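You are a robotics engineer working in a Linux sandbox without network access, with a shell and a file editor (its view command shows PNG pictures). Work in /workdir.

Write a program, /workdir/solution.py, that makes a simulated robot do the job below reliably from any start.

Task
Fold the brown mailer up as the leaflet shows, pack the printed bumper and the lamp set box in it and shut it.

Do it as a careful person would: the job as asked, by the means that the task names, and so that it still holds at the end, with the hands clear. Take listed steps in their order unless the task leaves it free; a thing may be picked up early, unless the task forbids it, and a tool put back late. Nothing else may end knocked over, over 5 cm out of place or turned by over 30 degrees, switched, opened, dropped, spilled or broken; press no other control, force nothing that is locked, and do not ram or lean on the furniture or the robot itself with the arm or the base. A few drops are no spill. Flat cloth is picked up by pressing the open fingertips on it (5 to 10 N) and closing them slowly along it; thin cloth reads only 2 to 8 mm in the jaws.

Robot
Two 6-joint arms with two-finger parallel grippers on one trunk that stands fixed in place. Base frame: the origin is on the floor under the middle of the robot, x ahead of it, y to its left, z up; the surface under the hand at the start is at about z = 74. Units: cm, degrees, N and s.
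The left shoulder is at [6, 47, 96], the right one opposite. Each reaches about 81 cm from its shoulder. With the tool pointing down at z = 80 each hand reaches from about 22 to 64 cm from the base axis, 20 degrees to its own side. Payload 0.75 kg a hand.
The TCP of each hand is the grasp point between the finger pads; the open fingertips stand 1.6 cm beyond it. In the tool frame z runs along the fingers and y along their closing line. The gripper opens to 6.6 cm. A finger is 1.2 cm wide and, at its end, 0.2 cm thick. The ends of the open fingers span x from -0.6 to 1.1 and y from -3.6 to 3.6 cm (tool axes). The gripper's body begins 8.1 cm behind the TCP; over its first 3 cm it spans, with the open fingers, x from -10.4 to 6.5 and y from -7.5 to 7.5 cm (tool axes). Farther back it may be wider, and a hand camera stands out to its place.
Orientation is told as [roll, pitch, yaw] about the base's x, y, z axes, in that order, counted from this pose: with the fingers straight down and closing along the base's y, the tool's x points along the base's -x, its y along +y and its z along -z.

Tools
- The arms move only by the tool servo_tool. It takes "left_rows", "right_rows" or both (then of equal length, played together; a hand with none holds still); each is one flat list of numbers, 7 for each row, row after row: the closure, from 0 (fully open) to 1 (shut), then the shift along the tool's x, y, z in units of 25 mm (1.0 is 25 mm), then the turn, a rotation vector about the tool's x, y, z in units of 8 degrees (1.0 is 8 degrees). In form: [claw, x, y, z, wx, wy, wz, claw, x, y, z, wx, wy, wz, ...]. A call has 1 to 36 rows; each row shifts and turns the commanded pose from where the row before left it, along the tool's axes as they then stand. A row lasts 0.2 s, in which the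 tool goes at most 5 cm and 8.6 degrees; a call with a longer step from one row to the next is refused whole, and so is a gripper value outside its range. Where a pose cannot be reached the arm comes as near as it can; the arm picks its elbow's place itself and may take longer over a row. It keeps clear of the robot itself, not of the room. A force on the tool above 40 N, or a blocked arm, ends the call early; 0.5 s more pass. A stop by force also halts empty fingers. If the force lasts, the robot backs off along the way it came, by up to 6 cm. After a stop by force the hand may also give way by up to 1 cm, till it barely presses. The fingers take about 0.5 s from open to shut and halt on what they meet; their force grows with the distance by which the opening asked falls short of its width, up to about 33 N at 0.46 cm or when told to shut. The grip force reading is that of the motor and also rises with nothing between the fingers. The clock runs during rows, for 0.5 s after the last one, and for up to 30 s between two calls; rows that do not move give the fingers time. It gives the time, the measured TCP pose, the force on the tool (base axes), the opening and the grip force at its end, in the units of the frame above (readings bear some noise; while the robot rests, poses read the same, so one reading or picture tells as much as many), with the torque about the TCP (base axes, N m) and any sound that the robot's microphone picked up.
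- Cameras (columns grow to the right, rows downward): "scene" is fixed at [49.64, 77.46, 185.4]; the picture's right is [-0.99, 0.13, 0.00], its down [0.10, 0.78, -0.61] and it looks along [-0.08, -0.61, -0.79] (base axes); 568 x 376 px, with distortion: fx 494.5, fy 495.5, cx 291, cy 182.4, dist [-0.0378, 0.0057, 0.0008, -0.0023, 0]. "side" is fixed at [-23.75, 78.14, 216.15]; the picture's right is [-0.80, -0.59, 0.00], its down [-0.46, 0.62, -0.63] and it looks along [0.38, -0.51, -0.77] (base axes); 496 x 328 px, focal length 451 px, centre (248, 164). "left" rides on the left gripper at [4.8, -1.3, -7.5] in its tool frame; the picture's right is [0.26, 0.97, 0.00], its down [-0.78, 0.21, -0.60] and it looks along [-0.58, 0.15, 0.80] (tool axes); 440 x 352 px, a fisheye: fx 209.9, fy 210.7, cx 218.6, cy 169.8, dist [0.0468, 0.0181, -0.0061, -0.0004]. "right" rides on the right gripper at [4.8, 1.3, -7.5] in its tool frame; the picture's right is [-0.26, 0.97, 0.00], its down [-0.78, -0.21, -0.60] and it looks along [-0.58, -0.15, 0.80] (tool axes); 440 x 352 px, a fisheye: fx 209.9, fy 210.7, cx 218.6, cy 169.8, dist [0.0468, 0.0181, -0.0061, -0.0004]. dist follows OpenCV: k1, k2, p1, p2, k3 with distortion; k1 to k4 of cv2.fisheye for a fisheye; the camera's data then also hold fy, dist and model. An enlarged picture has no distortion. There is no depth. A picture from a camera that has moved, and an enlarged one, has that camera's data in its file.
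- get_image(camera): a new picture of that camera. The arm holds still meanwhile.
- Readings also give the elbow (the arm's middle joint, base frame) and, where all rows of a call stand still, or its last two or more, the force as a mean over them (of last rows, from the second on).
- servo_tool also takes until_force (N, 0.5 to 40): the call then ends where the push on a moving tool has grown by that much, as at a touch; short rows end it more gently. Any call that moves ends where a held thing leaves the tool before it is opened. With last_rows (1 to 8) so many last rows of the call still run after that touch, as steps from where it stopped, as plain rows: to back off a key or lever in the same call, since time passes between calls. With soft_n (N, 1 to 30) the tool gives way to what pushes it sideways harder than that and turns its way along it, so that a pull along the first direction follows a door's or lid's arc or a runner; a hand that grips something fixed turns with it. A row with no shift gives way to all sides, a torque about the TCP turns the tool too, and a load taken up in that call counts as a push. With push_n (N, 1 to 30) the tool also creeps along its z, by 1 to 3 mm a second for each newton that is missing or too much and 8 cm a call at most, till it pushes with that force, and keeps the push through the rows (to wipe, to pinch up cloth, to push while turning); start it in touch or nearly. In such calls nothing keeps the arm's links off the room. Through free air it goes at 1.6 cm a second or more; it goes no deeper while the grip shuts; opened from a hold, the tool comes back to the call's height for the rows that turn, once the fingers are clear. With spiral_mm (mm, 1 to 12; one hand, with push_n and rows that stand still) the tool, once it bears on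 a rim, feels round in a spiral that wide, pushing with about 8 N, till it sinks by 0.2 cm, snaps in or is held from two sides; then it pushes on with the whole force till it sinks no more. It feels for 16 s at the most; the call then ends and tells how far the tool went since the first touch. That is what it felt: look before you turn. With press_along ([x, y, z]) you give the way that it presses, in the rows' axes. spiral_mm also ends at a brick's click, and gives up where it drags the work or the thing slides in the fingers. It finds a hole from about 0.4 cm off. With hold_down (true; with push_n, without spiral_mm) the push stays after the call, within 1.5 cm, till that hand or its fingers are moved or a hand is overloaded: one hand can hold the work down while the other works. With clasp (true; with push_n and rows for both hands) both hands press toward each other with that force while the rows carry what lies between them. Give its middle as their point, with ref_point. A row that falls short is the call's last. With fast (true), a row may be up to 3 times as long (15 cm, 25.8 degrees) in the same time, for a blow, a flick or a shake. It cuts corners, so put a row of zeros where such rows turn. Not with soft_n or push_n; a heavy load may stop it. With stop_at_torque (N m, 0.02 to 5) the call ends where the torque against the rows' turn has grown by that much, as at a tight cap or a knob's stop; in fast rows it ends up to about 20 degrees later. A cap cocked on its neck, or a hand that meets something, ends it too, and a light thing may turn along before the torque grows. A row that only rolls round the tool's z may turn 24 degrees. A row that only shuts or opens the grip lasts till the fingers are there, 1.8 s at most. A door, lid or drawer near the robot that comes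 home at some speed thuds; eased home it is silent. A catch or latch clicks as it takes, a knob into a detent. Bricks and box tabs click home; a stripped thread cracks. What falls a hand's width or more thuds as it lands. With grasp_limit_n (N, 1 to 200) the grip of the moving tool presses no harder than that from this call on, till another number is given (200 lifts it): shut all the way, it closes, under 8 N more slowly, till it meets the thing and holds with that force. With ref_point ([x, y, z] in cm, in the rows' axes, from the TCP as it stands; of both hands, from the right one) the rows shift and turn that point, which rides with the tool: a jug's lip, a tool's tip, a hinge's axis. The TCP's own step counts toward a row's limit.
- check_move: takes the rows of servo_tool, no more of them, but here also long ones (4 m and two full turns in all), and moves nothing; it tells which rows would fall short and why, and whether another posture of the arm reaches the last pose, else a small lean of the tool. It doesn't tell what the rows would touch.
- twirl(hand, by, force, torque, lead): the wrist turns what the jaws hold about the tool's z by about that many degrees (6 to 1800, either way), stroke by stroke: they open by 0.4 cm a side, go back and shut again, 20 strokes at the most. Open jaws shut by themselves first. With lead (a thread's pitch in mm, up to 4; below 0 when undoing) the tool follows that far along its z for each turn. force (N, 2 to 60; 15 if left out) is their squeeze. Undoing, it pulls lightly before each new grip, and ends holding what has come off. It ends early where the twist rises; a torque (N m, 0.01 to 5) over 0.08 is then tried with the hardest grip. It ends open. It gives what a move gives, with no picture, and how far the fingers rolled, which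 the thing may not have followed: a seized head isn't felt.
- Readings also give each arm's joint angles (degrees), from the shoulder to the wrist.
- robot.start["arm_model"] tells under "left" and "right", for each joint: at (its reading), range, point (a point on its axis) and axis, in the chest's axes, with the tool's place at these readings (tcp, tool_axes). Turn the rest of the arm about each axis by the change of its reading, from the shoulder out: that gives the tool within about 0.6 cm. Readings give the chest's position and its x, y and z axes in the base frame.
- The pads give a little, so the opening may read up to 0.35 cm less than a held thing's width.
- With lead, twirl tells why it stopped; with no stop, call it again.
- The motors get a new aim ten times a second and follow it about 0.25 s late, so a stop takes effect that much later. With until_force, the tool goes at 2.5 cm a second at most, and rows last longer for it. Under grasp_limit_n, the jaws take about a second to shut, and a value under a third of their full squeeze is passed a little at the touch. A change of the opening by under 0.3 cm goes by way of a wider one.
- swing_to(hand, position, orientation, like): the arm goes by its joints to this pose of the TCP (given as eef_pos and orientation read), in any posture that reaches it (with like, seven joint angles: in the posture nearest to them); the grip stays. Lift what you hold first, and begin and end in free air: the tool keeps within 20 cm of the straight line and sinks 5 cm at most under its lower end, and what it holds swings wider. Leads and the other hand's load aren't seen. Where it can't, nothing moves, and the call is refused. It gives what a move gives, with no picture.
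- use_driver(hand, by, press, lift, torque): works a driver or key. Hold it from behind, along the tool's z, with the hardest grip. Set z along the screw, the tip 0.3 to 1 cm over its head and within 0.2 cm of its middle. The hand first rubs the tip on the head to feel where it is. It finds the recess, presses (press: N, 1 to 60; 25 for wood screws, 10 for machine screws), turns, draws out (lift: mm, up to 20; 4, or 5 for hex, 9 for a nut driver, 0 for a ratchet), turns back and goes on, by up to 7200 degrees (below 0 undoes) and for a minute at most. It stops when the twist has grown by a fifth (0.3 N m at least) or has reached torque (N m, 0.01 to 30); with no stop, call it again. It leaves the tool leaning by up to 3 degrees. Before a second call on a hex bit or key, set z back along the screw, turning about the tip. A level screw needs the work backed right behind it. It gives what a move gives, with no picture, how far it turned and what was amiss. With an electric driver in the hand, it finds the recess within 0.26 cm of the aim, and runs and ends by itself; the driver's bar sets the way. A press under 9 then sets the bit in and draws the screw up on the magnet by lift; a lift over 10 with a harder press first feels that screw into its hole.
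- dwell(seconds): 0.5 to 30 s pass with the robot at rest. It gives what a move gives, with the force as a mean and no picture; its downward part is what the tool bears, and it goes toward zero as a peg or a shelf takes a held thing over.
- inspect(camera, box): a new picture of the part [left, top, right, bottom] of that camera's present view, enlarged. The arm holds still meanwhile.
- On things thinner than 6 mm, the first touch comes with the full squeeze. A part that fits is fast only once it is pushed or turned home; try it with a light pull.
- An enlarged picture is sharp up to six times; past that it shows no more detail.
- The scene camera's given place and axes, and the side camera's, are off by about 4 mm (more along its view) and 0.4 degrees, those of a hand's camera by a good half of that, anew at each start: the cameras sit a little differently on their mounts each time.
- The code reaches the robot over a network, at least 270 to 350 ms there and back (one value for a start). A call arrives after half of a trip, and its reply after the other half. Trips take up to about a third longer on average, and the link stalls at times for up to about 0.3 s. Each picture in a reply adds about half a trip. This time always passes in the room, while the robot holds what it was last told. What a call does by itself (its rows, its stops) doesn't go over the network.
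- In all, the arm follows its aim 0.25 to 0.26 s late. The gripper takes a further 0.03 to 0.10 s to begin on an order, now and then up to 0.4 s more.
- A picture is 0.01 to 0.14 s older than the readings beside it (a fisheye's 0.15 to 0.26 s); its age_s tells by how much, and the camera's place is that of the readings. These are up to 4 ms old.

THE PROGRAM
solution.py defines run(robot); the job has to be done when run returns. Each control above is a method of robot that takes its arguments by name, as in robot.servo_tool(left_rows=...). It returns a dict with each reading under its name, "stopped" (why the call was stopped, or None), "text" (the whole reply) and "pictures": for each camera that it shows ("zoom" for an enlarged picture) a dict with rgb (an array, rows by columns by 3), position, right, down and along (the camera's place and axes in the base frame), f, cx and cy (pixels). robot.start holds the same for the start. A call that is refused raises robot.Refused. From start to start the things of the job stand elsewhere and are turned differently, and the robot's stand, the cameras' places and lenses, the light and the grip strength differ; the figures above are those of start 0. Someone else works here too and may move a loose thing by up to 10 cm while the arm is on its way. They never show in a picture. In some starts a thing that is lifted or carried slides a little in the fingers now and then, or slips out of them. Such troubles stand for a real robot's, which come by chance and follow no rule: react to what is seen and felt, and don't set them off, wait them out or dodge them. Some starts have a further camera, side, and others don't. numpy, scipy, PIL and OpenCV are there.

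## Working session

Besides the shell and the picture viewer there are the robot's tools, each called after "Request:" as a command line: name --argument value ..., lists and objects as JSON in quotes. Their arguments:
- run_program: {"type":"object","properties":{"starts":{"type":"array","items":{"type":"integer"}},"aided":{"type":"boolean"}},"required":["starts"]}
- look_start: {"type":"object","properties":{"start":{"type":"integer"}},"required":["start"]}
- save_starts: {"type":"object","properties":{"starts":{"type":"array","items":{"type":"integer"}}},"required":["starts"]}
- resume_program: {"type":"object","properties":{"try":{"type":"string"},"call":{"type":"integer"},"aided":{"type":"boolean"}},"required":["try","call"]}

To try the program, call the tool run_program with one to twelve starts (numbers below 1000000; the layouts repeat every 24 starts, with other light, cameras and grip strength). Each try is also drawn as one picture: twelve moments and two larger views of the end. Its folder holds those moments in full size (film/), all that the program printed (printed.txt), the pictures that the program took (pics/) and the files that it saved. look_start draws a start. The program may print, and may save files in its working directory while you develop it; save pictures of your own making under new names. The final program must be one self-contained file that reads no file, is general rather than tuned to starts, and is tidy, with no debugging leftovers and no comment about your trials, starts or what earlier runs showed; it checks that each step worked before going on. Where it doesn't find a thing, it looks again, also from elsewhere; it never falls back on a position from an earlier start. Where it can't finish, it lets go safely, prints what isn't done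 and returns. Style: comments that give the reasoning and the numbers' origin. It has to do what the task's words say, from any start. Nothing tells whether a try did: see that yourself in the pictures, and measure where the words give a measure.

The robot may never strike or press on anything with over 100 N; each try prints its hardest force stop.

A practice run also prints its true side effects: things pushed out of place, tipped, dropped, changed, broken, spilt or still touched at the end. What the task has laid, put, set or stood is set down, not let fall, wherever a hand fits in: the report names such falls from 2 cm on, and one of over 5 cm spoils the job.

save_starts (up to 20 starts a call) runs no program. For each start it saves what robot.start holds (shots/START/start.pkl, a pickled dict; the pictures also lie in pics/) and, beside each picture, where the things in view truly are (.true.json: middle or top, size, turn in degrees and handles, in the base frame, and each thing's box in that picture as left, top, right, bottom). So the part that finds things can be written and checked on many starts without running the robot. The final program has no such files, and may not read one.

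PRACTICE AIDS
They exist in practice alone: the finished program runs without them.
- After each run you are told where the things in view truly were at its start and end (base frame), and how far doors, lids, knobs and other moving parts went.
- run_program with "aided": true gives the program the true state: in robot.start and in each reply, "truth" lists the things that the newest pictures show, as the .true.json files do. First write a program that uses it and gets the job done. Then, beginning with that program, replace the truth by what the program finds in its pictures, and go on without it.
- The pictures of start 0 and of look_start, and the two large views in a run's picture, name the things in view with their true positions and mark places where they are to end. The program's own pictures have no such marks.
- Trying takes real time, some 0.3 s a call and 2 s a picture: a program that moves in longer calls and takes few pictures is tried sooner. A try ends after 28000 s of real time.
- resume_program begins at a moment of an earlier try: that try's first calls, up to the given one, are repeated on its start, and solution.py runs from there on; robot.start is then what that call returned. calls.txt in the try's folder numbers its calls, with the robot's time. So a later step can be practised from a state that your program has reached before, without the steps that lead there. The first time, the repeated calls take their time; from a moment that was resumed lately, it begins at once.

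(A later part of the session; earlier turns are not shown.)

```bash
cd /workdir && cat src/c_fold.py
```

```text
# ---------------------------------------------------------------------------------------------------- folding the tray

class Unfinished(Exception):
    pass


FRONT, BACK = -1, 1
NAME = {FRONT: 'front', BACK: 'back'}
ROOM = np.array([0, 0, TABLE]), 0.      # the frame for way points in base coordinates
PINCHED = 0.08                          # shut fingers read about 0.01 when empty and 0.15 or more on one layer of card
# How an end wall is swung by its ear: the fingers' spin on the ear, the wall's angles and the ear's angle at each. The ear
# turns from inward to outward on the way, which keeps the wrist within its range and the hand off the card. The back wall
# goes farther than the front one because the lid's weight draws it back.
SWING = {FRONT: (48, [0, 50, 90, 110, 140], [85, 85, 0, -25, -40]),
         BACK: (35, [0, 30, 60, 90, 110, 140, 162], [80, 72, 38, -5, -45, -58, -72])}
# Postures like those of the folds to come; a look at the flat mailer from each shows the arms' errors there.
SURVEY = [P(0, 14, 12, 0, 10, 0), P(0, 11, 10, -20, 0, 0), P(0, 11, 10, 20, 0, 0), P(-5, 8, 5, 0, 25, 90),
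          P(0, 14, 8, 0, 20, -90), P(3, 9, 5, -5, 65, -90), P(5, 11, 4, 7, 55, -99), P(-1, 11, 7, 0, 8, -180)]
BESIDE = P(0, 20, 13, 0, 20, -90)       # from here the hand camera sees its side of the half folded mailer


def on_ear(end, wall, ear, spin, gap=0., jaw=0, away=0., dy=0.):
    """The way point that pinches the middle of an end wall's ear, with wall and ear at these angles from flat."""
    c, s = polar(1, wall)
    up, inward, Y = np.array([end * c, 0, s]), np.array([-end * s, 0, c]), np.array([0, 1., 0])
    c, s = polar(1, ear)
    along, normal = c * Y + s * inward, c * inward - s * Y
    c, s = polar(1, spin)
    z = -(c * along + s * up)
    tip = np.array([5.15 * end, 8.5 + dy, 0.15]) + 2.3 * up + 2.1 * along - away * z
    back, out, roll = Rot.from_matrix(np.c_[np.cross(-normal, z), -normal, z] @ DOWN).as_euler('YXZ', degrees=True)
    return P(*tip, back, -out, wrap(roll + 60 * end) - 60 * end, gap, jaw)


class Folder(Eyes):
    def hover(self):
        """Both hands over the near half of the mailer (the cameras look ahead), as far as both reach."""
        middle = np.clip(self.world([4, 0, 0]) - [5, 0, 0], [28, -8, TABLE], [41, 8, TABLE])
        self.both([P(0, 14, 16, 0, 10, 0)], 20, 80, frame=(middle, 0.))

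    def find_blank(self):
        """Searches all cameras' pictures for the flat mailer; the hands stand elsewhere each time, as they hide part of it."""
        for x, y in ((32, 18), (28, 28), (38, 14)):
            self.both([P(x, y, 28)], 20, 80, frame=ROOM)
            views = self.fixed_views() + [self.view(hand) for hand in SIDE]
            guesses = [view.search(pieces(), [40, 0], 26, np.arange(-180, 180, 3.)) for view in views]
            _, self.origin, self.heading = max(guesses, key=lambda guess: guess[0])
            self.hover()
            # Only the lid tells the mailer's two ends apart, so each guess is also tried half a turn round.
            if self.adopt([(origin, heading + turn) for _, origin, heading in guesses for turn in (0, 180)], self.pictures(*SIDE)):
                return
        raise Unfinished('the mailer was not found')

    def find_again(self):
        self.hover()
        if self.refresh(*SIDE, cm=1, deg=2):
            return
        if self.standing:
            raise Unfinished('the mailer was lost from sight')
        self.find_blank()

    def on_card(self, point, margin):
        """Whether a point is on the flat mailer, taken as three rectangles (lengthwise, side walls, ears) grown by margin."""
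        x, y = abs(self.local(point)[:2]) - margin
        return abs(self.local(point)[0] - 5) - margin < 15.9 and y < 8.2 or x < 5.2 and y < 20.9 or x < 10.7 and y < 12.7

    def drag(self, x):
        """Slides the mailer, under two shut fingertips 20 cm apart, till it lies square with its base at this x."""
        F = lambda z: P(0, 10, z, 0, 8, 0, 0)
        usable = lambda p: self.on_card(p, -1.4) and not (self.standing and self.local(p)[0] < 0)

        def fingers():
            left, right = (self.read(hand)[0] * [1, 1, 0] for hand in SIDE)
            return (left + right) / 2 + [0, 0, TABLE], np.degrees(np.arctan2(right[0] - left[0], left[1] - right[1]))
        for attempt in range(10):
            self.heading = wrap(self.heading)
            # The mailer turns about the middle of its outline, where it sweeps least, and by no more than the wrists allow.
            pivot = self.world([4, 0, 0])
            shift, turn = [x + 4, 1, TABLE] - pivot, float(np.clip(-self.heading, -50, 50))
            if np.linalg.norm(shift) < 1.2 + 0.1 * attempt and abs(turn) < 3 + 0.3 * attempt:
                return
            if np.linalg.norm(shift) > 4 and abs(turn) > 40:
                turn = 0.
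            carried = lambda p: pivot + shift + rot('Z', turn) @ (p - pivot)
            span = rot('Z', -turn / 2) @ [0, 10, 0]
            spots = [pivot + [i, j, 0] for i in range(-10, 11) for j in range(-10, 11)]
            spot = min((p for p in spots if usable(p + span) and usable(p - span)),
                       key=lambda p: sum(((q - [38, 0, TABLE])**2).sum() for q in (p, carried(p))))
            # Each hand is sent half a centimetre below where the card stops it, which presses with about 6 N.
            lead, depth = [F(9), F(1.5), F(1), F(0.4)], {hand: 0. for hand in SIDE}
            for _ in range(6):
                self.move({hand: lead + [F(depth[hand])] for hand in SIDE}, 20, frame=(spot, -turn / 2))
                lead, lack = [], {hand: max(0, 0.5 - self.lag(hand)[2]) for hand in SIDE}
                if max(lack.values()) < 0.12:
                    break
                depth = {hand: depth[hand] - lack[hand] for hand in SIDE}
            # The soft arms fall short against the friction; a second move makes up for that.
            (start, start_angle), aim, aim_angle = fingers(), carried(spot), turn / 2
            for _ in range(2):
                moved = self.move({hand: [F(depth[hand])] for hand in SIDE}, 6, 18, frame=(aim, aim_angle))
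                at, angle = fingers()
                if not moved:
                    break
                aim = aim + np.clip(carried(start) - at, -1.5, 1.5)
                aim_angle += np.clip(start_angle + turn - angle, -8, 8)
            self.origin = at + rot('Z', angle - start_angle) @ (self.origin - start)
            self.heading += angle - start_angle
            self.both([F(0.6), F(10)], 10, frame=(at, angle))
            if not self.refresh(*SIDE, cm=1, deg=2):
                self.find_again()
        raise Unfinished('the mailer could not be slid into place')

    def survey(self):
        for pose in SURVEY:
            self.both([pose], 20, 80)
            self.refresh(*SIDE, cm=0, deg=0)
        self.both([P(0, 16, 12, 0, 10, 0)], 20, 80)

    def hold(self, hand, x, y, out):
        """Holds flat card down with the shut fingertips; with its own friction, much over 17 N would stop the arm."""
        F = lambda z: P(x, y, z, 0, out, 0, 0)
        self.go(hand, [F(7), F(1.5), F(1), F(0.6), F(0.3)], 20)
        self.press(hand, 17)

    def unhold(self, hand, up):
        self.step(hand, [(0, up, 0)])
        self.settle(hand)

    def lift_edge(self, hand, x, edge, length, roll, push):
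        """Gets one finger of the open hand under a flap that lies flat, with its cut edge at Y = edge and its crease length within.

        The pad is pushed against the edge, by a command that lies push cm beyond it, and lifts it by friction along its arc.
        That breaks the crease; the flap then stays high enough for the finger to go under. Gives by how much the edge was felt
        farther out than thought.
        """
        floor = 0.
        F = lambda y, z, dx=0: P(x + dx, y, floor + z, 0, 8, roll, OPEN, 1 if roll == 0 else -1)
        # The edge is only 0.3 high, so the table is felt for first, and then the edge.
        lead = [F(edge + 1, 5), F(edge + 1.1, 1.2), F(edge + 1.15, 0.6), F(edge + 1.2, 0.2)]
        for aim in np.arange(-0.3, -1.6, -0.35):
            self.go(hand, lead + [F(edge + 1.25, aim)], 20)
            lead = []
            if self.lag(hand)[2] > 0.25:
                break
        floor = aim + self.lag(hand)[2]
        # The arm's give carries the finger forward along the edge, which the offset of -0.35 in X takes back.
        lead, last, behind = [F(edge + 1.2, 0)], np.inf, 0.
        for aim in np.arange(edge - 0.7, edge - 2.8, -0.4):
            if not self.go(hand, lead + [F(aim, 0.3 * max(0, behind - 0.2), -0.35)], 3):
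                return 0.
            lead, behind = [], self.lag(hand)[1]
            felt = aim + behind
            if last - felt < 0.17 and behind > 0.6 or behind > 1.4:
                break
            last = felt
        else:
            return 0.
        A = lambda f, r=length, d=push, dx=-0.35: F(felt - length + polar(r, f)[0] - d, 0.3 + polar(r, f)[1], dx)
        self.go(hand, [A(f) for f in np.linspace(0, 48, 7)], 5)
        self.go(hand, [A(48, length, 0, 0), A(40, length + 1, 0, 0), A(20, length + 1.2, 0, 0), F(felt + 1, 0.4), F(felt + 0.3, 0.3)], 10)
        self.go(hand, [F(felt - 0.7, 0.35), A(15, length - 0.3, 0.7, 0), A(30, length - 1, 0.7, 0), A(42, length - 1.5, 0.5, 0)], 5)
        return felt + 0.1 - edge

    def take_ear(self, hand, end, place):
        """Lifts an end wall's ear and pinches it; gives lift_edge's offset. The wall's own crease is too stiff to lift by its edge."""
        holder, x = OTHER[hand], 7.5 * end
        F = lambda y, z, gap: P(x, y, z, 0, 8, 0, gap, 1)
        for attempt in range(5):
            if np.linalg.norm(self.origin - [place, 1, TABLE]) > 3.5 or abs(self.heading) > 9:
                self.drag(place)
            self.move({hand: [P(x, 14, 10, 0, 8, 0)], holder: [P(4 * end, 8, 10, 0, 18, 0, 0)]}, 20)
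            expected = self.origin
            self.hold(holder, 4 * end, 5, 18)
            self.refresh(hand)
            if np.linalg.norm(self.origin - expected) < 2:
                dy = self.lift_edge(hand, x, 13.15, 4.65, 0, 1.2 + 0.15 * (attempt % 3))
                shut, ajar = on_ear(end, 0, 82, 15, dy=dy), on_ear(end, 0, 82, 15, 3, 1, dy=dy + 0.4)
                self.go(hand, [F(9.7 + dy, 2.2, 4.5), ajar, shut, shut], 6)
                if self.width(hand) > PINCHED:
                    self.lying -= {(NAME[end] + ' ear', 1)}
                    return dy
                self.go(hand, [ajar, ajar, F(11, 7, 4)], 10)
            self.unhold(holder, 7)
        raise Unfinished(f'the {NAME[end]} wall could not be taken by its ear')

    def wall(self, end, place):
        """Folds the front or back wall up, with its left ear for a handle."""
        hand, holder = 'left', 'right'
        spin, walls, ears = SWING[end]
        dy = self.take_ear(hand, end, place)
        # The holder moves out to the side flap, beyond the sweep of the wall and the lid's wing.
        self.unhold(holder, 7)
        self.hold(holder, 0, 17.5, 20)
        self.refresh(hand)
        # The crease is broken with the fingers square on the ear; then they take the spin that the rest of the swing needs.
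        A = lambda f, *grip: on_ear(end, f, np.interp(f, [0, 30], [82, np.interp(30, walls, ears)]), *grip, dy=dy)
        self.go(hand, [A(f, 15) for f in (10, 20, 30, 40, 50, 62, 62, 62)], 6)
        self.go(hand, [A(f, 15) for f in (50, 40, 30)] + [A(30, 15, 1.2, 1)] * 2, 6)
        self.go(hand, [A(30, (15 + spin) / 2, 1.2, 1), A(30, spin, 1.2, 1), A(30, spin), A(30, spin)], 6)
        # Near the end of the swing the arm is sent lower, to make up for its give. Held there, the crease sets in 6 s.
        G = lambda f, **grip: (on_ear(end, f, np.interp(f, walls, ears), spin, dy=dy, **grip)
                               - P(0, 0, np.interp(f, [135, 162], [0, 1.5]), gap=0))
        self.go(hand, [G(f) for f in np.linspace(35, 90, 12)], 6)
        self.go(hand, [G(f) for f in np.linspace(95, 140, 10)], 6)
        for f in np.linspace(140, walls[-1], 4)[1:]:
            self.go(hand, [G(f)], 6)
        self.wait(6)
        if self.width(hand) < PINCHED:
            raise Unfinished(f'the {NAME[end]} wall slipped from the fingers')
        self.go(hand, [G(f) for f in np.linspace(walls[-1], 88, 14)[1:]], 6)
        self.go(hand, [G(88, gap=2.5), G(88, gap=2.5), G(88, gap=2.5, away=7)], 10)
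        self.settle(hand)
        self.unhold(holder, 9)
        self.lying -= {(part, s) for part in (NAME[end] + ' ear', 'front' if end == FRONT else 'lid') for s in (1, -1)}
        self.standing.append(([4.6 * end, -13.5, -1], [6.8 * end, 13.5, 6.2]))
        if end == BACK:
            self.standing.append(([5, -13, 5], [10, 13, 21]))
        self.go(hand, [P(0, 18, 12, 0, 10, 0, 0)], 20)
        self.refresh(*SIDE, cm=1, deg=3)

    def over(self, hand, roll, gap=0.):
        """Goes to the hand's own side of the tray and rolls there, clear of the lid."""
        self.go(hand, [P(-4, 20, 14, 0, 10, self.goal[hand][6], gap), P(-4, 20, 14, 0, 10, roll, gap)], 20, 80)

    def inspect_side(self, hand):
        self.go(hand, [BESIDE], 20, 80)
        self.settle(hand)
        self.refresh(hand, cm=0.4, deg=1.5)

    def grab(self, hand, y, out, place, tilt):
        """Pinches the front wall from above, carries the mailer square to x = place, and presses it on the table.

        The hand leans out of the other one's way; tilt is the wall's lean inward.
        """
        F = lambda z, gap, x=-5.2, back=0: P(x, y, z, back, out, 90, gap)
        for _ in range(3):
            self.over(hand, 90, 4)
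            self.go(hand, [F(9, 4.5, -5.5)], 20, 80)
            # The fingers shut slowly: a jolt would let the back wall sag.
            self.go(hand, [F(3.2, 4.5, -5.5), *[F(3.2, gap) for gap in np.linspace(4, 0, 11)], F(3.2, 0)], 10)
            if PINCHED < self.width(hand) < 0.7:
                break
            self.step(hand, [(0, 0, 4), (0, 0, 4), (0, 8, 4)])
            self.over(hand, -90, OPEN)
            self.inspect_side(hand)
        else:
            raise Unfinished('the front wall could not be gripped')
        self.origin, self.heading = np.array([place, 0, TABLE]), 0.
        self.go(hand, [F(3.3, 0, -5.2, tilt)], 6, 15)
        self.press(hand, 15)
        self.origin = self.origin + (self.read(hand)[0] - self.goal[hand][:3]) * [1, 1, 0]
        self.unsure(0.4, 1)

    def ungrab(self, hand):
        self.relax(hand)
        self.step(hand, [(0, 0, 1), (0, 0, 2), (-0.3, 0, 4), (-0.3, 7, 4)], 15)
        self.over(hand, 90, 4)
        self.settle(hand)

    def sweep(self, hand, end, plane, hinge, low, back, radius, give):
        """Folds an ear or wing right round against its upright panel, which stands at X = end * plane; whether it got there.

        The hand comes from the side. One finger pushes the flap round its hinge (at Y = hinge), following the panel as that
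        gives way inward, and the other backs the panel. At last both clamp the two layers, which the opening shows.
        """
        def B(f, behind, r=None):
            y, n = polar(r or np.interp(f, [118, 150], [radius, 2.6]), f)
            n += np.interp(f, [0, 30, 70, 110], [0, give, give, 0])
            z = low + np.interp(f, [65, 110], [0, 0.3])
            return P(end * (plane - n), hinge + y, z, back, 65, -90, np.clip(n + behind, 0, OPEN), -end)
        near, z = B(-50, 2.8, 4.5), low + 0.3
        self.go(hand, [np.r_[near[0], 17, low + 2.4, near[3:]]], 20, 80)
        self.settle(hand)
        self.go(hand, [near], 10)
        self.go(hand, [B(f, 2.8) for f in range(-30, 91, 20)], 5)
        # The backing finger stays wide till its tip is well past the corner, in whose groove it would catch.
        self.go(hand, [B(105, 2.5), B(118, 2)], 5)
        self.go(hand, [B(135, 0.15), B(150, 0.15)], 5)
        self.go(hand, [P(end * (plane - 0.3), hinge - 2.3, z, back, 65, -90, 0)] * 3, 4)
        if not 0.3 < self.width(hand) < 1:
            self.go(hand, [P(end * (plane + 0.5), y, z, back, 65, -90, 2.5) for y in (hinge - 2.3, hinge + 7)], 6)
            return False
        self.wait(3)
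        # The panel stays backed while the flap springs out to where it rests, at about 100 degrees.
        self.go(hand, [B(150, 0.15), B(130, 0.15), B(110, 0.15), B(95, 1.2),
                       P(end * (plane - 3.1), hinge + 2.5, z + 1, back, 65, -90, 5, -end),
                       P(end * (plane - 3.1), 16, z + 3.4, back, 65, -90, 3, -end)], 8)
        return True

    def ear(self, hand, end):
        if abs(self.goal[hand][6] + 90) > 20:
            self.over(hand, -90)
        for attempt in range(4):
            self.inspect_side(hand)
            # Lower than 3.5 the hand camera would touch the side flap.
            if self.sweep(hand, end, 5.28, 8.5, 3.5, -5 * end, 3.2, 0.4 + 0.25 * (attempt % 3)):
                self.standing.append(([0.4 * end, 7.2 * SIDE[hand], -1], [5 * end, 9 * SIDE[hand], 5.8]))
                return
        raise Unfinished(f'the {hand} {NAME[end]} ear is not folded in')

    def nudge(self, hand):
        """Pushes the back wall past upright by the lid's wing and lets go slowly. Sagging, it would lift its ears into the roll."""
        F = lambda x, y=10.3: P(x, y, 12, 0, 65, -90, OPEN, 1)
        self.go(hand, [F(8.5, 17), F(8.5)], 15, 80)
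        self.go(hand, [F(4.4), F(4.4)], 3)
        self.go(hand, [F(6.8)], 1.2)
        self.go(hand, [F(8), F(8, 17)], 12)

    def side_wall(self, hand):
        """Raises a side wall and rolls its inner half down over the ears. Its creases lie at Y = 8.82, 14.63 and 15.31."""
        F = lambda y, z, gap=OPEN, jaw=-1, out=8: P(-2.8, y, z, 0, out, -180, gap, jaw)
        self.over(hand, -90, OPEN)
        # Lifted by its edge, the flap folds at the outermost crease; the inner wall then stands up and is pinched.
        for attempt in range(4):
            self.inspect_side(hand)
            self.go(hand, [P(-2.8, 20, 14, 0, 8, -180)], 20, 80)
            dy = self.lift_edge(hand, -2.8, 20.85, 5.85, -180, 1.2 + 0.15 * (attempt % 3))
            self.go(hand, [F(dy + 16.6, 3.2, 4.5), F(dy + 16.1, 3.3, 3), F(dy + 15.6, 3.4, 0, 0), F(dy + 15.6, 3.4, 0, 0)], 5)
            if self.width(hand) > PINCHED:
                break
            self.go(hand, [F(dy + 16.3, 3.4, 3), F(dy + 16.3, 3.4, 3), F(dy + 18, 12, 4)], 10)
        else:
            raise Unfinished(f'the {hand} side wall could not be lifted')

        def A(outer):
            """Holds the inner wall near upright while the outer one stands at this angle."""
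            lean = 82 + outer / 8
            y, z = np.add(polar(5.81, outer), polar(np.interp(outer, [40, 90], [3.4, 3.05]), lean))
            return F(dy + 9.27 - outer / 200 + y, z + 0.15, 0, 0, 90 - lean)
        self.go(hand, [A(f) for f in range(10, 91, 10)], 6)
        self.lying -= {('flap', SIDE[hand])}
        # The middle crease is still unbroken and would not take part in the roll. The fingers slide down to the narrow top
        # panel, pinch there and tilt it against the outer wall.
        O = lambda y, z, gap, out=12: P(-0.9, y, z, -9, out, -180, gap, -1)
        self.go(hand, [F(8.8, 9.7, 3.4, -1, -3), O(12, 8.5, 3.4, 5), O(12.8, 5.6, 3.4), O(12, 5.4, 3.4)], 8)
        self.go(hand, [O(10.1, 5.8, 3.0)] * 2, 6)
        self.go(hand, [O(10.1, 5.8, 1.5), O(10.1, 5.8, 0), O(10.1, 5.8, 0)])
        if self.width(hand) < PINCHED:
            raise Unfinished(f'the {hand} side wall slipped from the fingers')
        for outer, lean in ((68, 88), (56, 98), (45, 108)):
            y, z = polar(5.55, outer)
            self.go(hand, [O(9 + y, z + 0.15, 0, 90 - lean)] * 2, 5)
        self.wait(2)
        self.go(hand, [O(13.8, 4.2, 3, -10)] * 2)
        self.go(hand, [O(14.8, 6, 4, 0), O(14.8, 12.5, 4, 0), F(19, 12.5, 3.4, 1, 10)], 12)
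        self.settle(hand)
        self.roll(hand)

    def roll(self, hand):
        """Rolls the inner wall over and down till its tab is heard to click into the slot; without that it would spring open."""
        inner = lambda y, z, gap, out=14: P(-1.4, y, z, -7, out, -180, gap, 1)
        outer = lambda z, gap, out, y=8.9: P(-1.4, y, z, -7, out, -180, gap, -1)
        astride = lambda z, gap, y=8.5, out=0: P(-1.4, y, z, -7, out, -180, gap)
        on_top = lambda z: P(0, 8.5, z, -15, 0, -180, 0)
        self.clicks = 0
        # The inner finger pushes the wall upright and goes on over its ridge (Y = 8.5, 6 high).
        self.go(hand, [inner(19, 6, 3.4), inner(14, 6.2, 3.4), inner(10.5, 6.8, 3.4), inner(8.6, 7.0, 3.2)], 10)
        for _ in range(3):
            # It wipes down close to the ridge, which folds the top panel first; the outer finger backs the outer wall.
            wipe = [inner(*p) for p in ((7.6, 6.8, 2.8), (7.2, 6.0, 2.4), (7.15, 5.2, 2.2), (7.1, 4.4, 2.0, 10))]
            wipe += [outer(*p) for p in ((3.2, 2.3, 5), (2.4, 2.7, 2), (1.8, 2.9, 0))]
            if all(self.go(hand, [p, p], 4) and self.lag(hand)[2] < 1.2 for p in wipe):
                # The fingers close gently on the foot and draw it down, which takes the tab to the slot.
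                for gap in (2.5, 2.0, 1.6, 1.2, 0.8):
                    self.go(hand, [outer(1.8, gap, 2)] * 3, 4)
                self.go(hand, [outer(1.3, 0.75, -2), outer(0.7, 0.75, -6), outer(0.7, 0.75, -6)], 3)
                self.go(hand, [astride(1.2, 3, out=-4)] * 2)
            self.go(hand, [astride(7.5, 3), astride(7.5, 0)], 10)
            self.settle(hand)
            # A press on the ridge seats the tab.
            self.go(hand, [on_top(7.3)])
            self.go(hand, [on_top(5.6)] * 2, 3)
            self.go(hand, [on_top(8), astride(9, 3, 16, 12)], 10)
            if self.clicks:
                return
            self.go(hand, [outer(7, 6, 18, 15.5), outer(3.8, 6, 18, 14.5), outer(4.4, 5, 18, 11), outer(5.2, 3.4, 18, 9.3)], 6)
        raise Unfinished(f'the {hand} side wall has not clicked home')
```

```bash
cd /workdir && cat src/d_shut.py src/e_job.py
```

```text
# ------------------------------------------------------------------------------------------------ packing and shutting

HINGE, LID = np.array([5.4, 5.93]), 9.97        # (X, z) of the lid's crease on the folded tray, and the lid's length
HAND_FOR = {BUMPER: 'left', LAMP: 'right'}
# The bumper is gripped off its middle, so that the fingers that lay it stand beside the lamp set box and not on it.
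OFFSET = {BUMPER: 2.8, LAMP: 0.}
# Clear table on each side of the lid, beyond the side flaps and short of the leaflet.
PARKING = {item: np.array([53, 23 * SIDE[hand], TABLE]) for item, hand in HAND_FOR.items()}
# The outermost points of the gripper's body (hand camera, rail, far end), from the fingertips in the tool's axes.
BODY = np.array([[x, s * y, z] for x, y, z in ((6.6, 2.5, -8.7), (2.2, 7.5, -9), (-2.2, 7.5, -9), (-11, 2.5, -10.5)) for s in (1, -1)])


def on_lid(lid, tuck, along_lid, along_tuck):
    """(X, z) of a point on the lid or tuck flap; the angles count forward, the lid's from upright."""
    return HINGE + np.add(polar(along_lid, 90 + lid), polar(along_tuck, 90 + lid + tuck))


class Packer(Folder):
    def inspect_tray(self, *hands):
        for pose in (BESIDE, P(-1, 15, 10, 0, 10, -90), P(-2, 24, 16, 0, 20, -90)):
            self.move({hand: [pose] for hand in hands}, 20, 80)
            for hand in hands:
                self.settle(hand)
            if self.refresh(*hands, cm=0.5, deg=1):
                return
        raise Unfinished('the folded tray is not to be seen as it should stand')

    def wing(self, hand):
        self.over(hand, -90, OPEN)
        for attempt in range(3):
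            self.inspect_tray(hand)
            if self.sweep(hand, BACK, 5.6, 7.7, 10.2, 2, 3.9, 0.5 + 0.5 * attempt):
                return
        raise Unfinished(f'the {hand} wing is not folded in')

    def tuck(self, hand):
        """Pinches the tuck flap from above and folds it forward, while bending the lid back out of the way of the packing."""
        def T(lid, tuck, gap=0., up=1.7):
            x, z = on_lid(lid, tuck, LID - 0.1, up)
            return P(x, 4.5, z, -lid - tuck, 12, 90, gap)
        for _ in range(3):
            self.inspect_tray(hand)
            self.over(hand, 90, OPEN)
            self.go(hand, [P(0, 17, 22, 0, 15, 90), T(-2, 0, OPEN, 7)], 20, 80)
            self.settle(hand)
            self.go(hand, [T(-2, 0, OPEN), T(-2, 0, 2), T(-2, 0), T(-2, 0)], 10)
            if self.width(hand) > PINCHED:
                break
            self.go(hand, [T(-2, 0, OPEN), T(-2, 0, OPEN, 7), P(0, 17, 22, 0, 15, 90)])
            self.over(hand, -90, OPEN)
        else:
            raise Unfinished('the tuck flap could not be gripped')
        # The flap goes only to 108 degrees: it is to spring against the inside of the front wall and so keep the lid shut.
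        for lid, tuck in ((-5, 20), (-15, 40), (-32, 60), (-50, 80), (-65, 96), (-76, 108)):
            self.go(hand, [T(lid + 6, tuck - 8), T(lid, tuck)], 6)
        self.wait(4)
        if self.width(hand) < PINCHED:
            raise Unfinished('the tuck flap slipped from the fingers')
        self.go(hand, [T(-64, 94), T(-52, 78), T(-40, 62), T(-40, 62, 3), T(-40, 62, 3)], 6)
        self.go(hand, [T(-40, 62, 3, 7.5), P(0, 15, 22, 0, 10, 90, 3)], 15)

    def find_item(self, item):
        """(centre, direction) of a thing on the table, seen by a fixed camera or from places above its own side of the table."""
        hand = HAND_FOR[item]
        for place in (None, (42, 40), (32, 34), (50, 30), (36, 20)):
            if place:
                self.go(hand, [P(*place, 22, 0, 0, -90)], 20, 80, frame=ROOM)
            for views in (lambda: [self.view(hand)], self.fixed_views):
                # A score is the coloured share of the outline less that of a ring round it; 1 is a perfect match.
                score, centre, axis = max((view.spot(item, [42, 0], 55) for view in views()), key=lambda match: match[0])
                if score > 0.62:
                    return centre, axis
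        raise Unfinished(f'the {item} was not found')

    def grip_for(self, item, centre, axis):
        """The most comfortable grip across the thing: its frame, and (offset along the thing, lean back, lean out)."""
        hand, usual = HAND_FOR[item], (OFFSET[item], 0, 0)

        def cost(option):
            frame, (offset, *lean) = option
            amiss = 0
            for z in (11, 0.5):
                tip, R = self.pose(hand, self.resolve(hand, P(0, offset, z, *lean, -90), frame))
                joints, reach = ik(hand, tip, R)
                turned = ik(hand, tip, attitude(hand, 0, 0, 0, -90))[0][5] + SIDE[hand] * frame[1]
                wrist_roll = abs(turned + wrap(joints[5] - turned))
                # The body keeps a centimetre off the robot's own stand (x < 17.5, z < 84), and off the tray and its open lid.
                body = tip + BODY @ R.T
                x, y, height = self.local(body).T
                in_stand = np.minimum(18.5 - body[:, 0], 85.2 - body[:, 2]).max()
                in_tray = np.min([x + 7, 19 - x, 10 - abs(y), np.where(x < 4, 7.5, 20) - height], 0).max() * self.tray
                amiss = max(amiss, reach - 59, wrist_roll - 163, in_stand, in_tray / 3)
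            return wrist_roll + 200 * (option[1] != usual) + 200 * any(lean) + 1000 * amiss
        frames = [(np.r_[centre[:2], TABLE], wrap(axis - 90) + turn) for turn in (-180, 0, 180)]
        grips = [(share * OFFSET[item], *lean) for share in (1, 0, -1) for lean in ((0, 0), (20, 0), (-20, 0), (0, 20), (0, -20))]
        return min(((frame, grip) for frame in frames for grip in grips), key=cost)

    def lift_item(self, item, centre, axis):
        """Takes the thing up; gives the grip and the height at which the fingers met the table, or None."""
        hand, width = HAND_FOR[item], SIZE[item][1]
        # The hand hovers and looks till the thing is where it was last seen, since it may have been moved meanwhile.
        for _ in range(5):
            frame, grip = self.grip_for(item, centre, axis)
            F = lambda z, gap=OPEN: P(0, grip[0], z, *grip[1:], -90, gap)
            self.go(hand, [F(11)], 20, 80, frame=frame)
            self.settle(hand)
            before = centre, axis
            score, centre, axis = self.view(hand).spot(item, centre, 14)
            if score < 0.5:
                return None
            if np.linalg.norm(centre - before[0]) < 0.6 and abs(wrap(2 * (axis - before[1]))) < 12:
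                break
        frame, gap = (np.r_[centre[:2], TABLE], frame[1] + wrap(2 * (axis - before[1])) / 2), min(OPEN, width + 3)
        # The fingers feel for the table, so that the thing can later be set down to the millimetre. Friction alone reads under 20 N.
        lead = [F(3, gap), F(1, gap)]
        for aim in np.arange(0.1, -1.6, -0.3):
            moved = self.go(hand, lead + [F(aim, gap)], 10, frame=frame)
            lead = []
            if not moved or self.lag(hand)[2] > 0.3 or self.reply[hand + '_contact_force'][2] > 20:
                break
        floor = self.read(hand)[0][2] - TABLE
        if floor < 1.2:
            self.go(hand, [F(floor + 0.45, gap), F(floor + 0.45, width + 0.5), *[F(floor + 0.45, 0)] * 2], 10, frame=frame)
            self.carrying = abs(self.width(hand) - width + 0.15) < 0.4
        if self.carrying and self.go(hand, [F(4.5, 0)], 10, frame=frame):
            return grip, floor
        self.carrying = False
        self.go(hand, [F(max(floor, 0) + 0.5, gap)] * 2 + [F(11, gap)], 10, frame=frame)
        return None

    def carry(self, hand, path, *pace, **options):
        """Whether the thing is still in the fingers at the end of the path."""
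        self.carrying = self.go(hand, path, *pace, **options) and self.width(hand) > 1.2
        return self.carrying

    def bring(self, hand, y, above):
        """Carries the thing low over the table, and over the wall (6 high) only at the last, while the other hand watches the tray."""
        if not self.carry(hand, [P(-2, y, 4.5, 0, 0, -90, 0)], 15, 60):
            return False
        self.refresh(OTHER[hand], cm=0.3, deg=1)
        if not self.carry(hand, [P(-2, y - 4, 8, 0, 0, -90, 0), above], 15, 60):
            return False
        self.settle(hand)
        return True

    def lay_lamp(self, hand, floor):
        """Sets the lamp set box down mid-tray, where the fingers have room to open, and pushes it back to leave room for the bumper."""
        F = lambda x, z, back, gap, jaw=0: P(x, 2.5, floor + z, back, 0, -90, gap, jaw)
        if self.bring(hand, 20, F(-0.5, 8, -5, 0)) and self.carry(hand, [F(0.2, 3, -2, 0), F(0.2, 0.9, 0, 0), F(0.2, 0.9, 0, 0)], 6):
            self.carrying = False
            self.go(hand, [F(0.2, 0.9, 0, 4.8)] * 2)
            self.go(hand, [F(-1.2, 1.1, -9, 4.7, -1), F(-0.1, 1.1, -18, 4.6, -1), F(-0.1, 1.1, -18, 4.6, -1)], 3)
            self.go(hand, [F(-0.8, 2.6, -14, 4.6, -1), F(-3, 9, -10, 4.6, -1)], 12)

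    def lay_bumper(self, hand, floor):
        """Sets the bumper down in the front half, off the front wall where the tuck flap comes down."""
        F = lambda x, z, back, gap: P(x, 3, floor + z, back, 0, -90, gap)
        down = [F(-1.5, 4, 2, 0), F(-1.95, 2.4, 6, 0), F(-1.95, 1, 7, 0), F(-1.95, 1, 7, 0)]
        if self.bring(hand, 25, F(-1.5, 8, 0, 0)) and self.carry(hand, down, 6):
            self.carrying = False
            self.go(hand, [F(-1.9, 1, 7, 3.0)] * 2)
            self.go(hand, [F(-1.6, 3.5, 5, 3.0), F(-1.5, 9, 0, 3.0)], 12)

    def park(self, item, grip, floor):
        hand, frame = HAND_FOR[item], (PARKING[item], 0.)
        F = lambda z, gap: P(0, grip[0], floor + z, *grip[1:], -90, gap)
        if self.carry(hand, [F(4.5, 0)], 15, 60, frame=frame) and self.carry(hand, [F(0.5, 0)] * 2, 6, frame=frame):
            self.carrying = False
            self.go(hand, [F(0.5, SIZE[item][1] + 1.5)] * 2, frame=frame)

    def withdraw(self, hand):
        """Lifts the fingers straight up, clear of the tray. Anything that is still in them is set down first."""
        self.carrying = False
        if self.goal[hand][7] < 0.5 and self.width(hand) > 1.2:
            self.step(hand, [(0, min(0, TABLE + 0.3 - self.goal[hand][2]), 0)], 3, until_force=15)
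            self.step(hand, [(0, 0, min(OPEN, self.width(hand) + 0.8))] * 3)
        self.step(hand, [(0, max(0, TABLE + 11 - self.goal[hand][2]), self.goal[hand][7])], 12)

    def clear_away(self, item):
        """Parks the thing if it lies where the mailer's side flaps (to Y = 21) or its lid (to Y = 12.5) will be worked."""
        for _ in range(5):
            centre, axis = self.find_item(item)
            outline = [centre + rot('Z', axis) @ [i * SIZE[item][0], j * SIZE[item][1], 0] for i in (-0.5, 0, 0.5) for j in (-0.5, 0.5)]
            if all(abs(y - 0.5) > (24 if x < 48 else 15) for x, y, _ in outline):
                return
            grip = self.lift_item(item, centre, axis)
            if grip:
                self.park(item, *grip)
            self.withdraw(HAND_FOR[item])
        raise Unfinished(f'the {item} lies in the way')

    def packed(self, item):
        hand = HAND_FOR[item]
        for pose in (P(-3, 11, 14, 0, 5, -90), P(-3, 16, 14, 0, 15, -90), P(-2, 6, 14, -5, 0, -90)):
            self.go(hand, [pose], 20, 80)
            score, centre, _ = self.view(hand).spot(item, self.origin, 9)
            x, y, _ = self.local(centre)
            if score > 0.45 and abs(x) < 4.5 and abs(y) < 7:
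                return True
        return False

    def square_tray(self):
        """Looks where the tray stands, and brings it back to where both hands reach it if it has been moved."""
        self.inspect_tray(*SIDE)
        if np.linalg.norm(self.origin - [37.5, -1, TABLE]) > 4 or abs(self.heading) > 9:
            self.grab('left', 2, 8, 37, 3)
            self.ungrab('left')
            self.inspect_tray(*SIDE)

    def pack(self, item):
        hand = HAND_FOR[item]
        for _ in range(7):
            self.square_tray()
            grip = self.lift_item(item, *self.find_item(item))
            # Only the usual grip fits into the tray; with any other, the thing is parked and taken anew.
            if grip and grip[0] != (OFFSET[item], 0, 0):
                self.park(item, *grip)
            elif grip:
                (self.lay_lamp if item == LAMP else self.lay_bumper)(hand, grip[1])
            self.withdraw(hand)
            if grip and self.packed(item):
                return
        raise Unfinished(f'the {item} is not packed')

    def hold_rim(self, hand):
        """Presses the open fingertips on a side wall's ridge, leaning out of the lid's way."""
        F = lambda z: P(0, 8.45, z, 0, 45, 90, OPEN)
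        self.over(hand, 90, OPEN)
        self.go(hand, [F(9)], 20, 80)
        self.settle(hand)
        self.go(hand, [F(6.9), F(6.4)], 5)
        self.press(hand, 15)

    def shut(self, hand, leaning_back):
        """Shuts the lid with one hand: the rear finger lies on the lid, and the front one curls the tuck flap in behind the wall."""
        def behind(lid, tuck, y=2.):
            x, z = on_lid(lid, tuck, LID, 3.4) + polar(0.15, lid + tuck)
            return P(x, y, z, 45, np.interp(lid, [-45, 20], [68, 55]), -90, 5.8, -1)

        def cap(lid, tuck, up=0.):
            # The fingers bear about 3 cm to each side of the crease; nearer to it, the front one would slide over the corner.
            rear = on_lid(lid, 0, LID - 3, 0) + polar(0.15, lid)
            front = on_lid(lid, tuck, LID, 3.3) + polar(0.15, lid + tuck)
            back = np.degrees(np.arctan2(front[1] - rear[1], rear[0] - front[0]))
            out = np.clip(back, 12, 50)
            x, z = rear + polar(0.55 * np.sin(np.radians(out)), 90 - back)
            return P(x, 2, z + up, back, out, -90, np.linalg.norm(front - rear), 1)
        if leaning_back:
            self.go(hand, [P(2, 20, 19, 10, 50, -90), behind(-45, 45, 15)], 20, 60)
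            self.settle(hand)
            self.go(hand, [behind(-45, 45)], 15)
            self.go(hand, [behind(-30, 58), behind(-15, 62), behind(0, 68)], 6, 30)
        else:
            self.go(hand, [P(0, 16, 22, 10, 20, -90), cap(32, 15, 4)], 20, 60)
            self.settle(hand)
        self.go(hand, [cap(32, 15), cap(46, 15)], 6, 30)
        # The flap's end passes inside the front wall only if it is curled past 105 degrees while the lid goes from 55 to 68.
        for lid, tuck in ((47, 45), (48, 70), (50, 92), (52, 112), (60, 113), (68, 112)):
            self.go(hand, [cap(lid, tuck)], 4, 25)
        self.go(hand, [cap(71, 90), cap(74, 50), cap(76, -10)], 4, 30)
        for lid in (84, 90, 95):
            self.go(hand, [cap(lid, -10)], 3, 30)
        self.wait(3)
        self.go(hand, [cap(86, -10)], 1)
        self.go(hand, [cap(86, -10, 5)], 8)

    def is_shut(self, hand):
        """Beyond the dark side wall, a shut lid shows twice as bright. With the flap outside it springs ajar, and all is dark there."""
        self.go(hand, [BESIDE], 20, 80)
        view, s = self.view(hand), SIDE[hand]
        light = lambda ys, zs: view.sample(view.light, view.project(
            np.array([self.world([x, s * y, z]) for x in np.linspace(-3.5, 3.5, 15) for y in ys for z in zs])))
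        lid, wall = light(np.linspace(5, 7.2, 5), [6.1]), light([8.95], np.linspace(1.5, 4.5, 5))
        return np.percentile(lid, 15) - np.median(wall) > np.log(1.25)


# ------------------------------------------------------------------------------------------------------------- the job

class Job(Packer):
    def prepare(self):
        self.find_blank()
        # Both hands reach the mailer best from x = 36 to 40; it is not pushed farther than it lay, toward the leaflet.
        self.place = float(np.clip(self.world([4, 0, 0])[0] - 5.5, 36, 40))
        # Twice, since the mailer may at first cover a parking place or sweep over it, and may push a thing as it slides.
        for _ in range(2):
            for item in (BUMPER, LAMP):
                if abs(wrap(self.heading)) < 45 and not any(self.on_card(PARKING[item] + [0, y, 0], 2) for y in (-5, 0, 5)):
                    self.clear_away(item)
            self.find_again()
            self.drag(self.place)
        self.survey()

    def raise_walls(self):
        self.wall(FRONT, self.place)
        self.drag(36)
        self.wall(BACK, 36)

    def fold_ears(self):
        # The front wall is held leaning a little outward, so that its ears' tips stay clear of the slots in the base.
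        self.grab('right', 2.5, 35, 40.5, -1.5)
        self.ear('left', FRONT)
        self.ear('left', BACK)
        self.ungrab('right')
        self.inspect_side('left')
        self.grab('left', 2.5, 35, 40.5, -1.5)
        self.ear('right', FRONT)
        self.ear('right', BACK)

    def roll_sides(self):
        self.nudge('right')
        self.side_wall('right')
        self.ungrab('left')
        self.inspect_side('left')
        # With one side rolled the tray's weight lies off centre; it is held near its middle so that it does not tip.
        self.grab('right', 1, 42, 40.5, 0)
        self.side_wall('left')
        self.tray = True

    def fold_lid(self):
        # The wings come first, while the lid's own crease is still stiff and holds it upright.
        self.wing('left')
        self.over('left', -90, OPEN)
        self.ungrab('right')
        self.inspect_tray(*SIDE)
        self.grab('left', 2, 8, 37, 3)
        self.wing('right')
        self.tuck('right')
        self.over('right', -90, OPEN)
        self.ungrab('left')

    def pack_both(self):
        self.pack(LAMP)
        self.pack(BUMPER)

    def close(self):
        self.square_tray()
        self.hold_rim('right')
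        for attempt in range(4):
            self.shut('left', attempt == 0)
            if self.is_shut('left'):
                break
        self.relax('right')
        self.step('right', [(0, 5, OPEN)])
        self.over('right', -90, OPEN)
        # A lid that is not caught creeps open within seconds.
        self.wait(6)
        if not self.is_shut('left'):
            raise Unfinished('the lid does not stay shut')

    def let_go(self):
        for hand in SIDE:
            self.restart(hand)
            if self.width(hand) < 1.2:
                self.step(hand, [(0, 0, 3)] * 3)
            self.withdraw(hand)


def run(robot):
    job = Job(robot)
    steps = [('lay the mailer ready', job.prepare),
             ('fold the front and back walls up', job.raise_walls),
             ('fold the ears in', job.fold_ears),
             ('raise and roll the side walls', job.roll_sides),
             ('fold the wings and the tuck flap', job.fold_lid),
             ('pack the lamp set box and the bumper', job.pack_both),
             ('shut the lid', job.close)]
    for i, (_, step) in enumerate(steps):
        try:
            step()
        except (Unfinished, robot.Refused) as trouble:
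            print(f'Stopped: {trouble}. Not done: ' + '; '.join(name for name, _ in steps[i:]) + '.')
            job.let_go()
            return
    print('The mailer is folded, packed and shut.')
```

```bash
cd /workdir; cat show.sh; for s in 11 19; do echo == $s; tail -3 runs/068_start$s/printed.txt; grep -n "MARK\|UNFIN\|DONE" runs/068_start$s/log.txt; done; tail -75 runs/068_start11/log.txt | cut -c1-260
```

```text
# show.sh run from to
sed -n "/$2/,/$3/p" runs/$1/log.txt | grep -vE "seek|touch|TEXT|STOP" | sed -E 's/ F-?[0-9]+,-?[0-9]+,-?[0-9]+//; s/!!.*//' | cut -c1-120
== 11
96:MARK prepare 87
183:MARK raise_walls 166
240:MARK fold_ears 223
371:UNFINISHED the left side wall has not clicked home
== 19
74:MARK prepare 71
162:MARK raise_walls 153
219:MARK fold_ears 210
289:UNFINISHED the right side wall has not clicked home
277 over:2 |r -4.0,-19.9,14.0 e0.0,0.1,-0.0 F16,8,-2 w4.04 |box 0.3,0.2 1
278 grab:8 |r -5.4,-1.1,8.7 e0.1,-0.1,-0.3 F-10,-10,5 w4.55 |box 0.3,0.2 1
279 grab:10 |r -5.0,-0.9,3.0 e0.2,0.1,-0.2 F-2,-3,4 w0.16 |box 0.2,0.2 -0 F90
280 grab:19 |r -5.1,-1.1,3.0 e0.1,-0.1,-0.3 F13,11,-10 w0.16 |box 0.0,0.0 -1
281 pressed |r -4.7,-0.2,2.9 e0.5,0.8,-0.4 F-9,-12,20 w0.17 |box 0.4,0.8 -1
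   STATE B87 F90 Lbe100 Lfe93 Rbe89 Rfe89 Ri98 Ro90 Rt81 Rw1 (array([40.9,  0.8, 74.2]), -1.0, 0)
282 over:2 |l -4.1,20.0,14.1 e-0.1,-0.0,0.1 F13,-9,-5 w6.59 |box -0.0,0.1 -1
283 inspect_side:1 |l 0.0,20.1,13.0 e0.0,0.1,0.0 F-12,7,1 w6.59 |box -0.0,0.1 -1
284 look l ok q0.78 n29 m-0.1,0.4,0.1 r-0.7,0.1,0.4 |box -0.0,0.3 -0.6
285 side_wall:7 |l -2.8,19.9,14.1 e-0.0,-0.1,0.1 F-1,1,-9 w6.59 |box -0.0,0.3 -1
286 lift_edge:12 |l -2.8,18.7,0.4 e0.0,-0.1,0.3 F2,-3,14 w6.60 |box -0.0,0.4 -1 t1
287 lift_edge:20 |l -2.9,17.6,0.4 e0.2,0.7,-0.0 F-14,19,10 w6.60 |box -0.0,0.4 -1
288 lift_edge:20 |l -2.9,17.6,0.4 e0.2,1.1,-0.2 F-16,23,9 w6.60 |box -0.0,0.4 -1
289 lift_edge:30 |l -3.0,14.8,5.1 e0.2,0.4,0.1 F-2,4,-8 w6.60 |box 0.1,0.4 -1 Li47 Lt14
290 lift_edge:31 |l -2.9,17.9,0.7 e-0.1,-0.0,-0.0 F-11,10,5 w6.59 |box 0.1,0.4 -1 Li20 Lt0
291 lift_edge:32 |l -2.7,14.6,3.7 e0.1,0.2,0.1 F-10,11,0 w6.60 |box 0.1,0.4 -1 Li46 Lt12
   edge dy 0.13
292 side_wall:9 |l -2.6,15.7,3.5 e0.2,-0.0,0.1 F15,-12,0 w0.17 |box 0.1,0.4 -1 Li66 Lo5
293 side_wall:21 |l -2.8,9.0,9.3 e0.0,0.2,0.3 F-13,18,4 w0.17 |box 0.1,0.5 0 Li8 Lo88 Lt-1
294 side_wall:26 |l -0.8,10.7,6.0 e0.1,0.4,0.2 F-10,14,9 w3.42 |box 0.1,0.5 -1 Li34 Lo59 Lt4
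295 side_wall:27 |l -0.9,8.9,5.9 e0.0,0.3,-0.2 F-11,15,2 w3.02 |box 0.2,0.5 -1 Li31 Lo78
296 side_wall:28 |l -0.9,10.3,5.4 e-0.0,0.2,-0.4 F12,-12,-3 w0.29 |box 0.2,0.6 -1 Li8 Lt-0
297 side_wall:33 |l -0.9,10.9,5.4 e-0.0,-0.2,0.1 F-12,13,3 w0.40 |box 0.2,0.6 -1 t1 Li16 Lo71 Lt10
298 side_wall:33 |l -0.8,11.7,5.1 e0.1,-0.4,0.3 F-11,13,4 w0.33 |box 0.2,0.6 -1 Li6 Lo62 Lt37
299 side_wall:33 |l -0.8,12.7,4.5 e0.1,-0.2,0.4 F-14,17,7 w0.33 |box 0.2,0.6 -1 Li3 Lo50 Lt61
301 side_wall:35 |l -0.8,12.4,3.7 e0.1,0.1,-0.3 F13,-18,-6 w3.02 |box 0.3,0.6 -1 Li23 Lo41 Lt32
302 side_wall:36 |l -2.8,20.5,12.2 e0.0,-0.2,0.0 F14,-10,-2 w3.42 |box 0.3,0.6 -1
303 roll:8 |l -1.5,10.6,6.6 e-0.1,0.4,-0.0 F-11,14,2 w3.23 |box 0.3,0.6 -1 Li35 Lo78 Lt44
304 roll:13 |l -1.5,9.2,6.5 e-0.1,0.2,0.0 F-9,10,3 w2.82 |box 0.3,0.7 -1 Lo87
305 roll:13 |l -1.5,8.5,5.9 e-0.2,0.1,0.2 F-11,12,8 w2.38 |box 0.3,0.7 -1 Li44 Lo90 Lt57
306 roll:13 |l -1.5,8.2,5.2 e-0.1,-0.0,0.3 F-11,10,8 w2.24 |box 0.3,0.7 -1 Li52 Lt69
   STOP 307 stopped in row 2 (left hand): the held thing left the tool; the commanded pose is now the measured one []
308 roll:13 |l -1.3,8.2,4.6 e0.1,0.1,0.3 F-11,18,10 w2.03 |box 0.3,0.7 -1 F89 Lbe97 Lfe97 Li54 Lt86
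308 roll:13 |l -1.3,8.2,4.6 e0.1,0.1,0.3 F-11,18,10 w2.03 |box 0.3,0.7 -1
309 roll:13 |l -1.1,8.1,3.8 e0.4,0.3,0.5 F-11,19,9 w2.33 |box 0.3,0.7 -1 Lbe95 Lt93
310 roll:13 |l -1.2,7.9,2.6 e0.2,0.3,0.2 F-11,18,7 w2.71 |box 0.3,0.7 -1 Lbe91 Lfe91 Lt96
311 roll:13 |l -1.1,7.8,2.0 e0.3,0.3,0.2 F-12,19,7 w2.85 |box 0.3,0.7 -1 Li56 Lt98 !! HH 2.1 rail/cam@0/2
   STOP 312 stopped in row 3 (left hand): the held thing left the tool; the commanded pose is now the measured one []
313 roll:16 |l -1.0,7.9,2.1 e0.4,0.2,0.2 F12,-11,0 w2.59 |box 0.4,0.6 -2 Li58
313 roll:16 |l -1.0,7.9,2.1 e0.4,0.2,0.2 F12,-11,0 w2.59 |box 0.4,0.6 -2
314 roll:16 |l -1.0,8.1,2.0 e0.4,0.2,0.2 F10,-10,-1 w2.15 |box 0.4,0.6 -2 Li67 Lo89 Lt95
315 roll:16 |l -1.0,8.2,2.0 e0.4,0.1,0.2 F10,-9,-2 w2.04 |box 0.4,0.6 -2 Li72 Lt90
316 roll:16 |l -1.0,8.3,2.1 e0.4,-0.0,0.2 F11,-12,-1 w1.82 |box 0.4,0.6 -2 Li81 Lt85
317 roll:16 |l -1.0,8.4,2.1 e0.4,-0.1,0.3 F12,-15,-3 w1.69 |box 0.4,0.6 -2 Lfe89 Li87 Lt81
   STOP 318 stopped in row 4 (left hand): the force on the tool passed its limit at 40 N (the readings are from after the stop); the commanded pose is now the measured one []
   TEXT 318 stops so far: 2, the hardest at 40 N
318 roll:17 |l -0.9,8.8,2.0 e0.0,0.0,0.0 F8,-13,4 w0.95 |box 0.5,0.6 -2 Li109 Lo90 Lt71
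319 roll:18 |l -1.5,8.5,1.0 e-0.1,0.0,-0.2 F13,-18,-7 w2.94 |box 0.5,0.6 -2
320 roll:19 |l -1.6,8.7,7.1 e-0.2,0.2,-0.4 F12,-15,-6 w0.01 |box 0.5,0.6 -1
321 roll:22 |l 0.0,8.4,7.4 e0.0,-0.1,0.1 F14,-18,-6 w0.01 |box 0.5,0.6 -1
322 roll:23 |l 0.1,8.2,6.0 e0.1,-0.3,0.4 F3,-5,7 w0.01 |box 0.5,0.6 -1
323 roll:24 |l -1.2,15.8,9.3 e0.2,-0.2,0.3 F13,-12,-4 w2.99 |box 0.4,0.8 -1
324 roll:27 |l -1.4,7.8,5.8 e0.1,0.2,0.1 F-11,13,2 w3.38 |box 0.6,0.5 -2 Lbe89 Li63 Lo87 Lt54
325 roll:13 |l -1.4,8.9,6.7 e-0.1,-0.0,0.3 F-2,2,-9 w2.80 |box 0.6,0.5 -2 Lo52
326 roll:13 |l -1.2,8.2,6.3 e0.2,-0.2,0.5 F-13,14,5 w2.39 |box 0.6,0.5 -2 Lbe96 Lt56
327 roll:13 |l -1.0,7.8,6.3 e0.4,-0.4,1.4 F-9,11,15 w2.25 |box 0.7,0.4 -2 Lbe111 Lfe108 Lo56
328 roll:19 |l -1.3,8.4,7.8 e0.1,-0.1,0.3 F-10,14,1 w0.01 |box 0.7,0.5 -2 Lbe100 Lfe96 Lo52
329 roll:22 |l -0.1,8.6,7.2 e-0.1,0.1,-0.1 F13,-17,-5 w0.01 |box 0.7,0.5 -2
330 roll:23 |l -0.0,8.4,6.1 e-0.0,-0.1,0.5 F-2,2,9 w0.01 |box 0.7,0.5 -2
331 roll:24 |l -1.4,15.9,9.2 e0.0,-0.1,0.2 F14,-11,-4 w2.98 |box 0.6,0.5 -1
332 roll:27 |l -1.5,7.8,5.6 e-0.0,0.1,-0.1 F-11,13,1 w3.45 |box 0.7,0.5 -2 Lfe100 Lo87 Lt49
333 roll:13 |l -1.4,9.0,6.4 e-0.1,0.1,-0.1 F-2,2,-10 w2.83 |box 0.7,0.5 -1 Lo76
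334 roll:13 |l -1.3,8.0,6.5 e0.0,-0.4,0.8 F-12,12,11 w2.32 |box 0.6,0.5 -2 Lo87 Lt66
335 roll:13 |l -1.3,7.5,6.4 e0.1,-0.7,1.5 F-11,10,19 w2.22 |box 0.7,0.5 -2 Li61 Lo91 Lt79
336 roll:19 |l -1.5,8.5,7.7 e-0.1,0.0,0.2 F-12,16,1 w0.03 |box 0.7,0.5 -2 Lbe92 Lfe93 Lo52 Lt56
337 roll:22 |l 0.1,8.5,7.1 e0.1,-0.0,-0.2 F13,-17,-5 w0.03 |box 0.7,0.5 -1
338 roll:23 |l 0.3,8.3,6.1 e0.3,-0.2,0.5 F1,-3,14 w0.03 |box 0.7,0.5 -2 Lbe96 Lfe96 Li63
339 roll:24 |l -1.2,15.8,9.0 e0.2,-0.2,-0.0 F14,-12,-3 w2.99 |box 0.7,0.5 -2
340 roll:27 |l -1.5,7.9,5.5 e-0.0,0.3,-0.2 F-11,14,3 w3.40 |box 0.7,0.4 -2 Lbe102 Lfe101 Lo85 Lt49
UNFINISHED the left side wall has not clicked home
   STATE B88 F88 Lbe102 Lfe101 Li64 Lo85 Lt49 Rbe89 Rfe89 Ri98 Ro90 Rt81 Rw1 (array([41.7,  1. , 74.1]), -2.0, 0)
   TEXT 341 3.00 times; it has an f, cx and cy of its own
342 withdraw:6 |l -1.5,7.6,10.4 e-0.0,-0.3,-0.6 F-1,2,-10 w3.42 |box 0.7,0.5 -1 Lbe100 Lo52
343 let_go:4 |r -4.6,-0.4,3.0 e-0.0,0.1,0.1 F2,1,-0 w3.06 |box 0.7,0.5 -1
344 withdraw:6 |r -4.8,-0.6,10.7 e-0.2,-0.1,-0.3 F-2,-2,-8 w3.06 |box 0.7,0.5 -1
```

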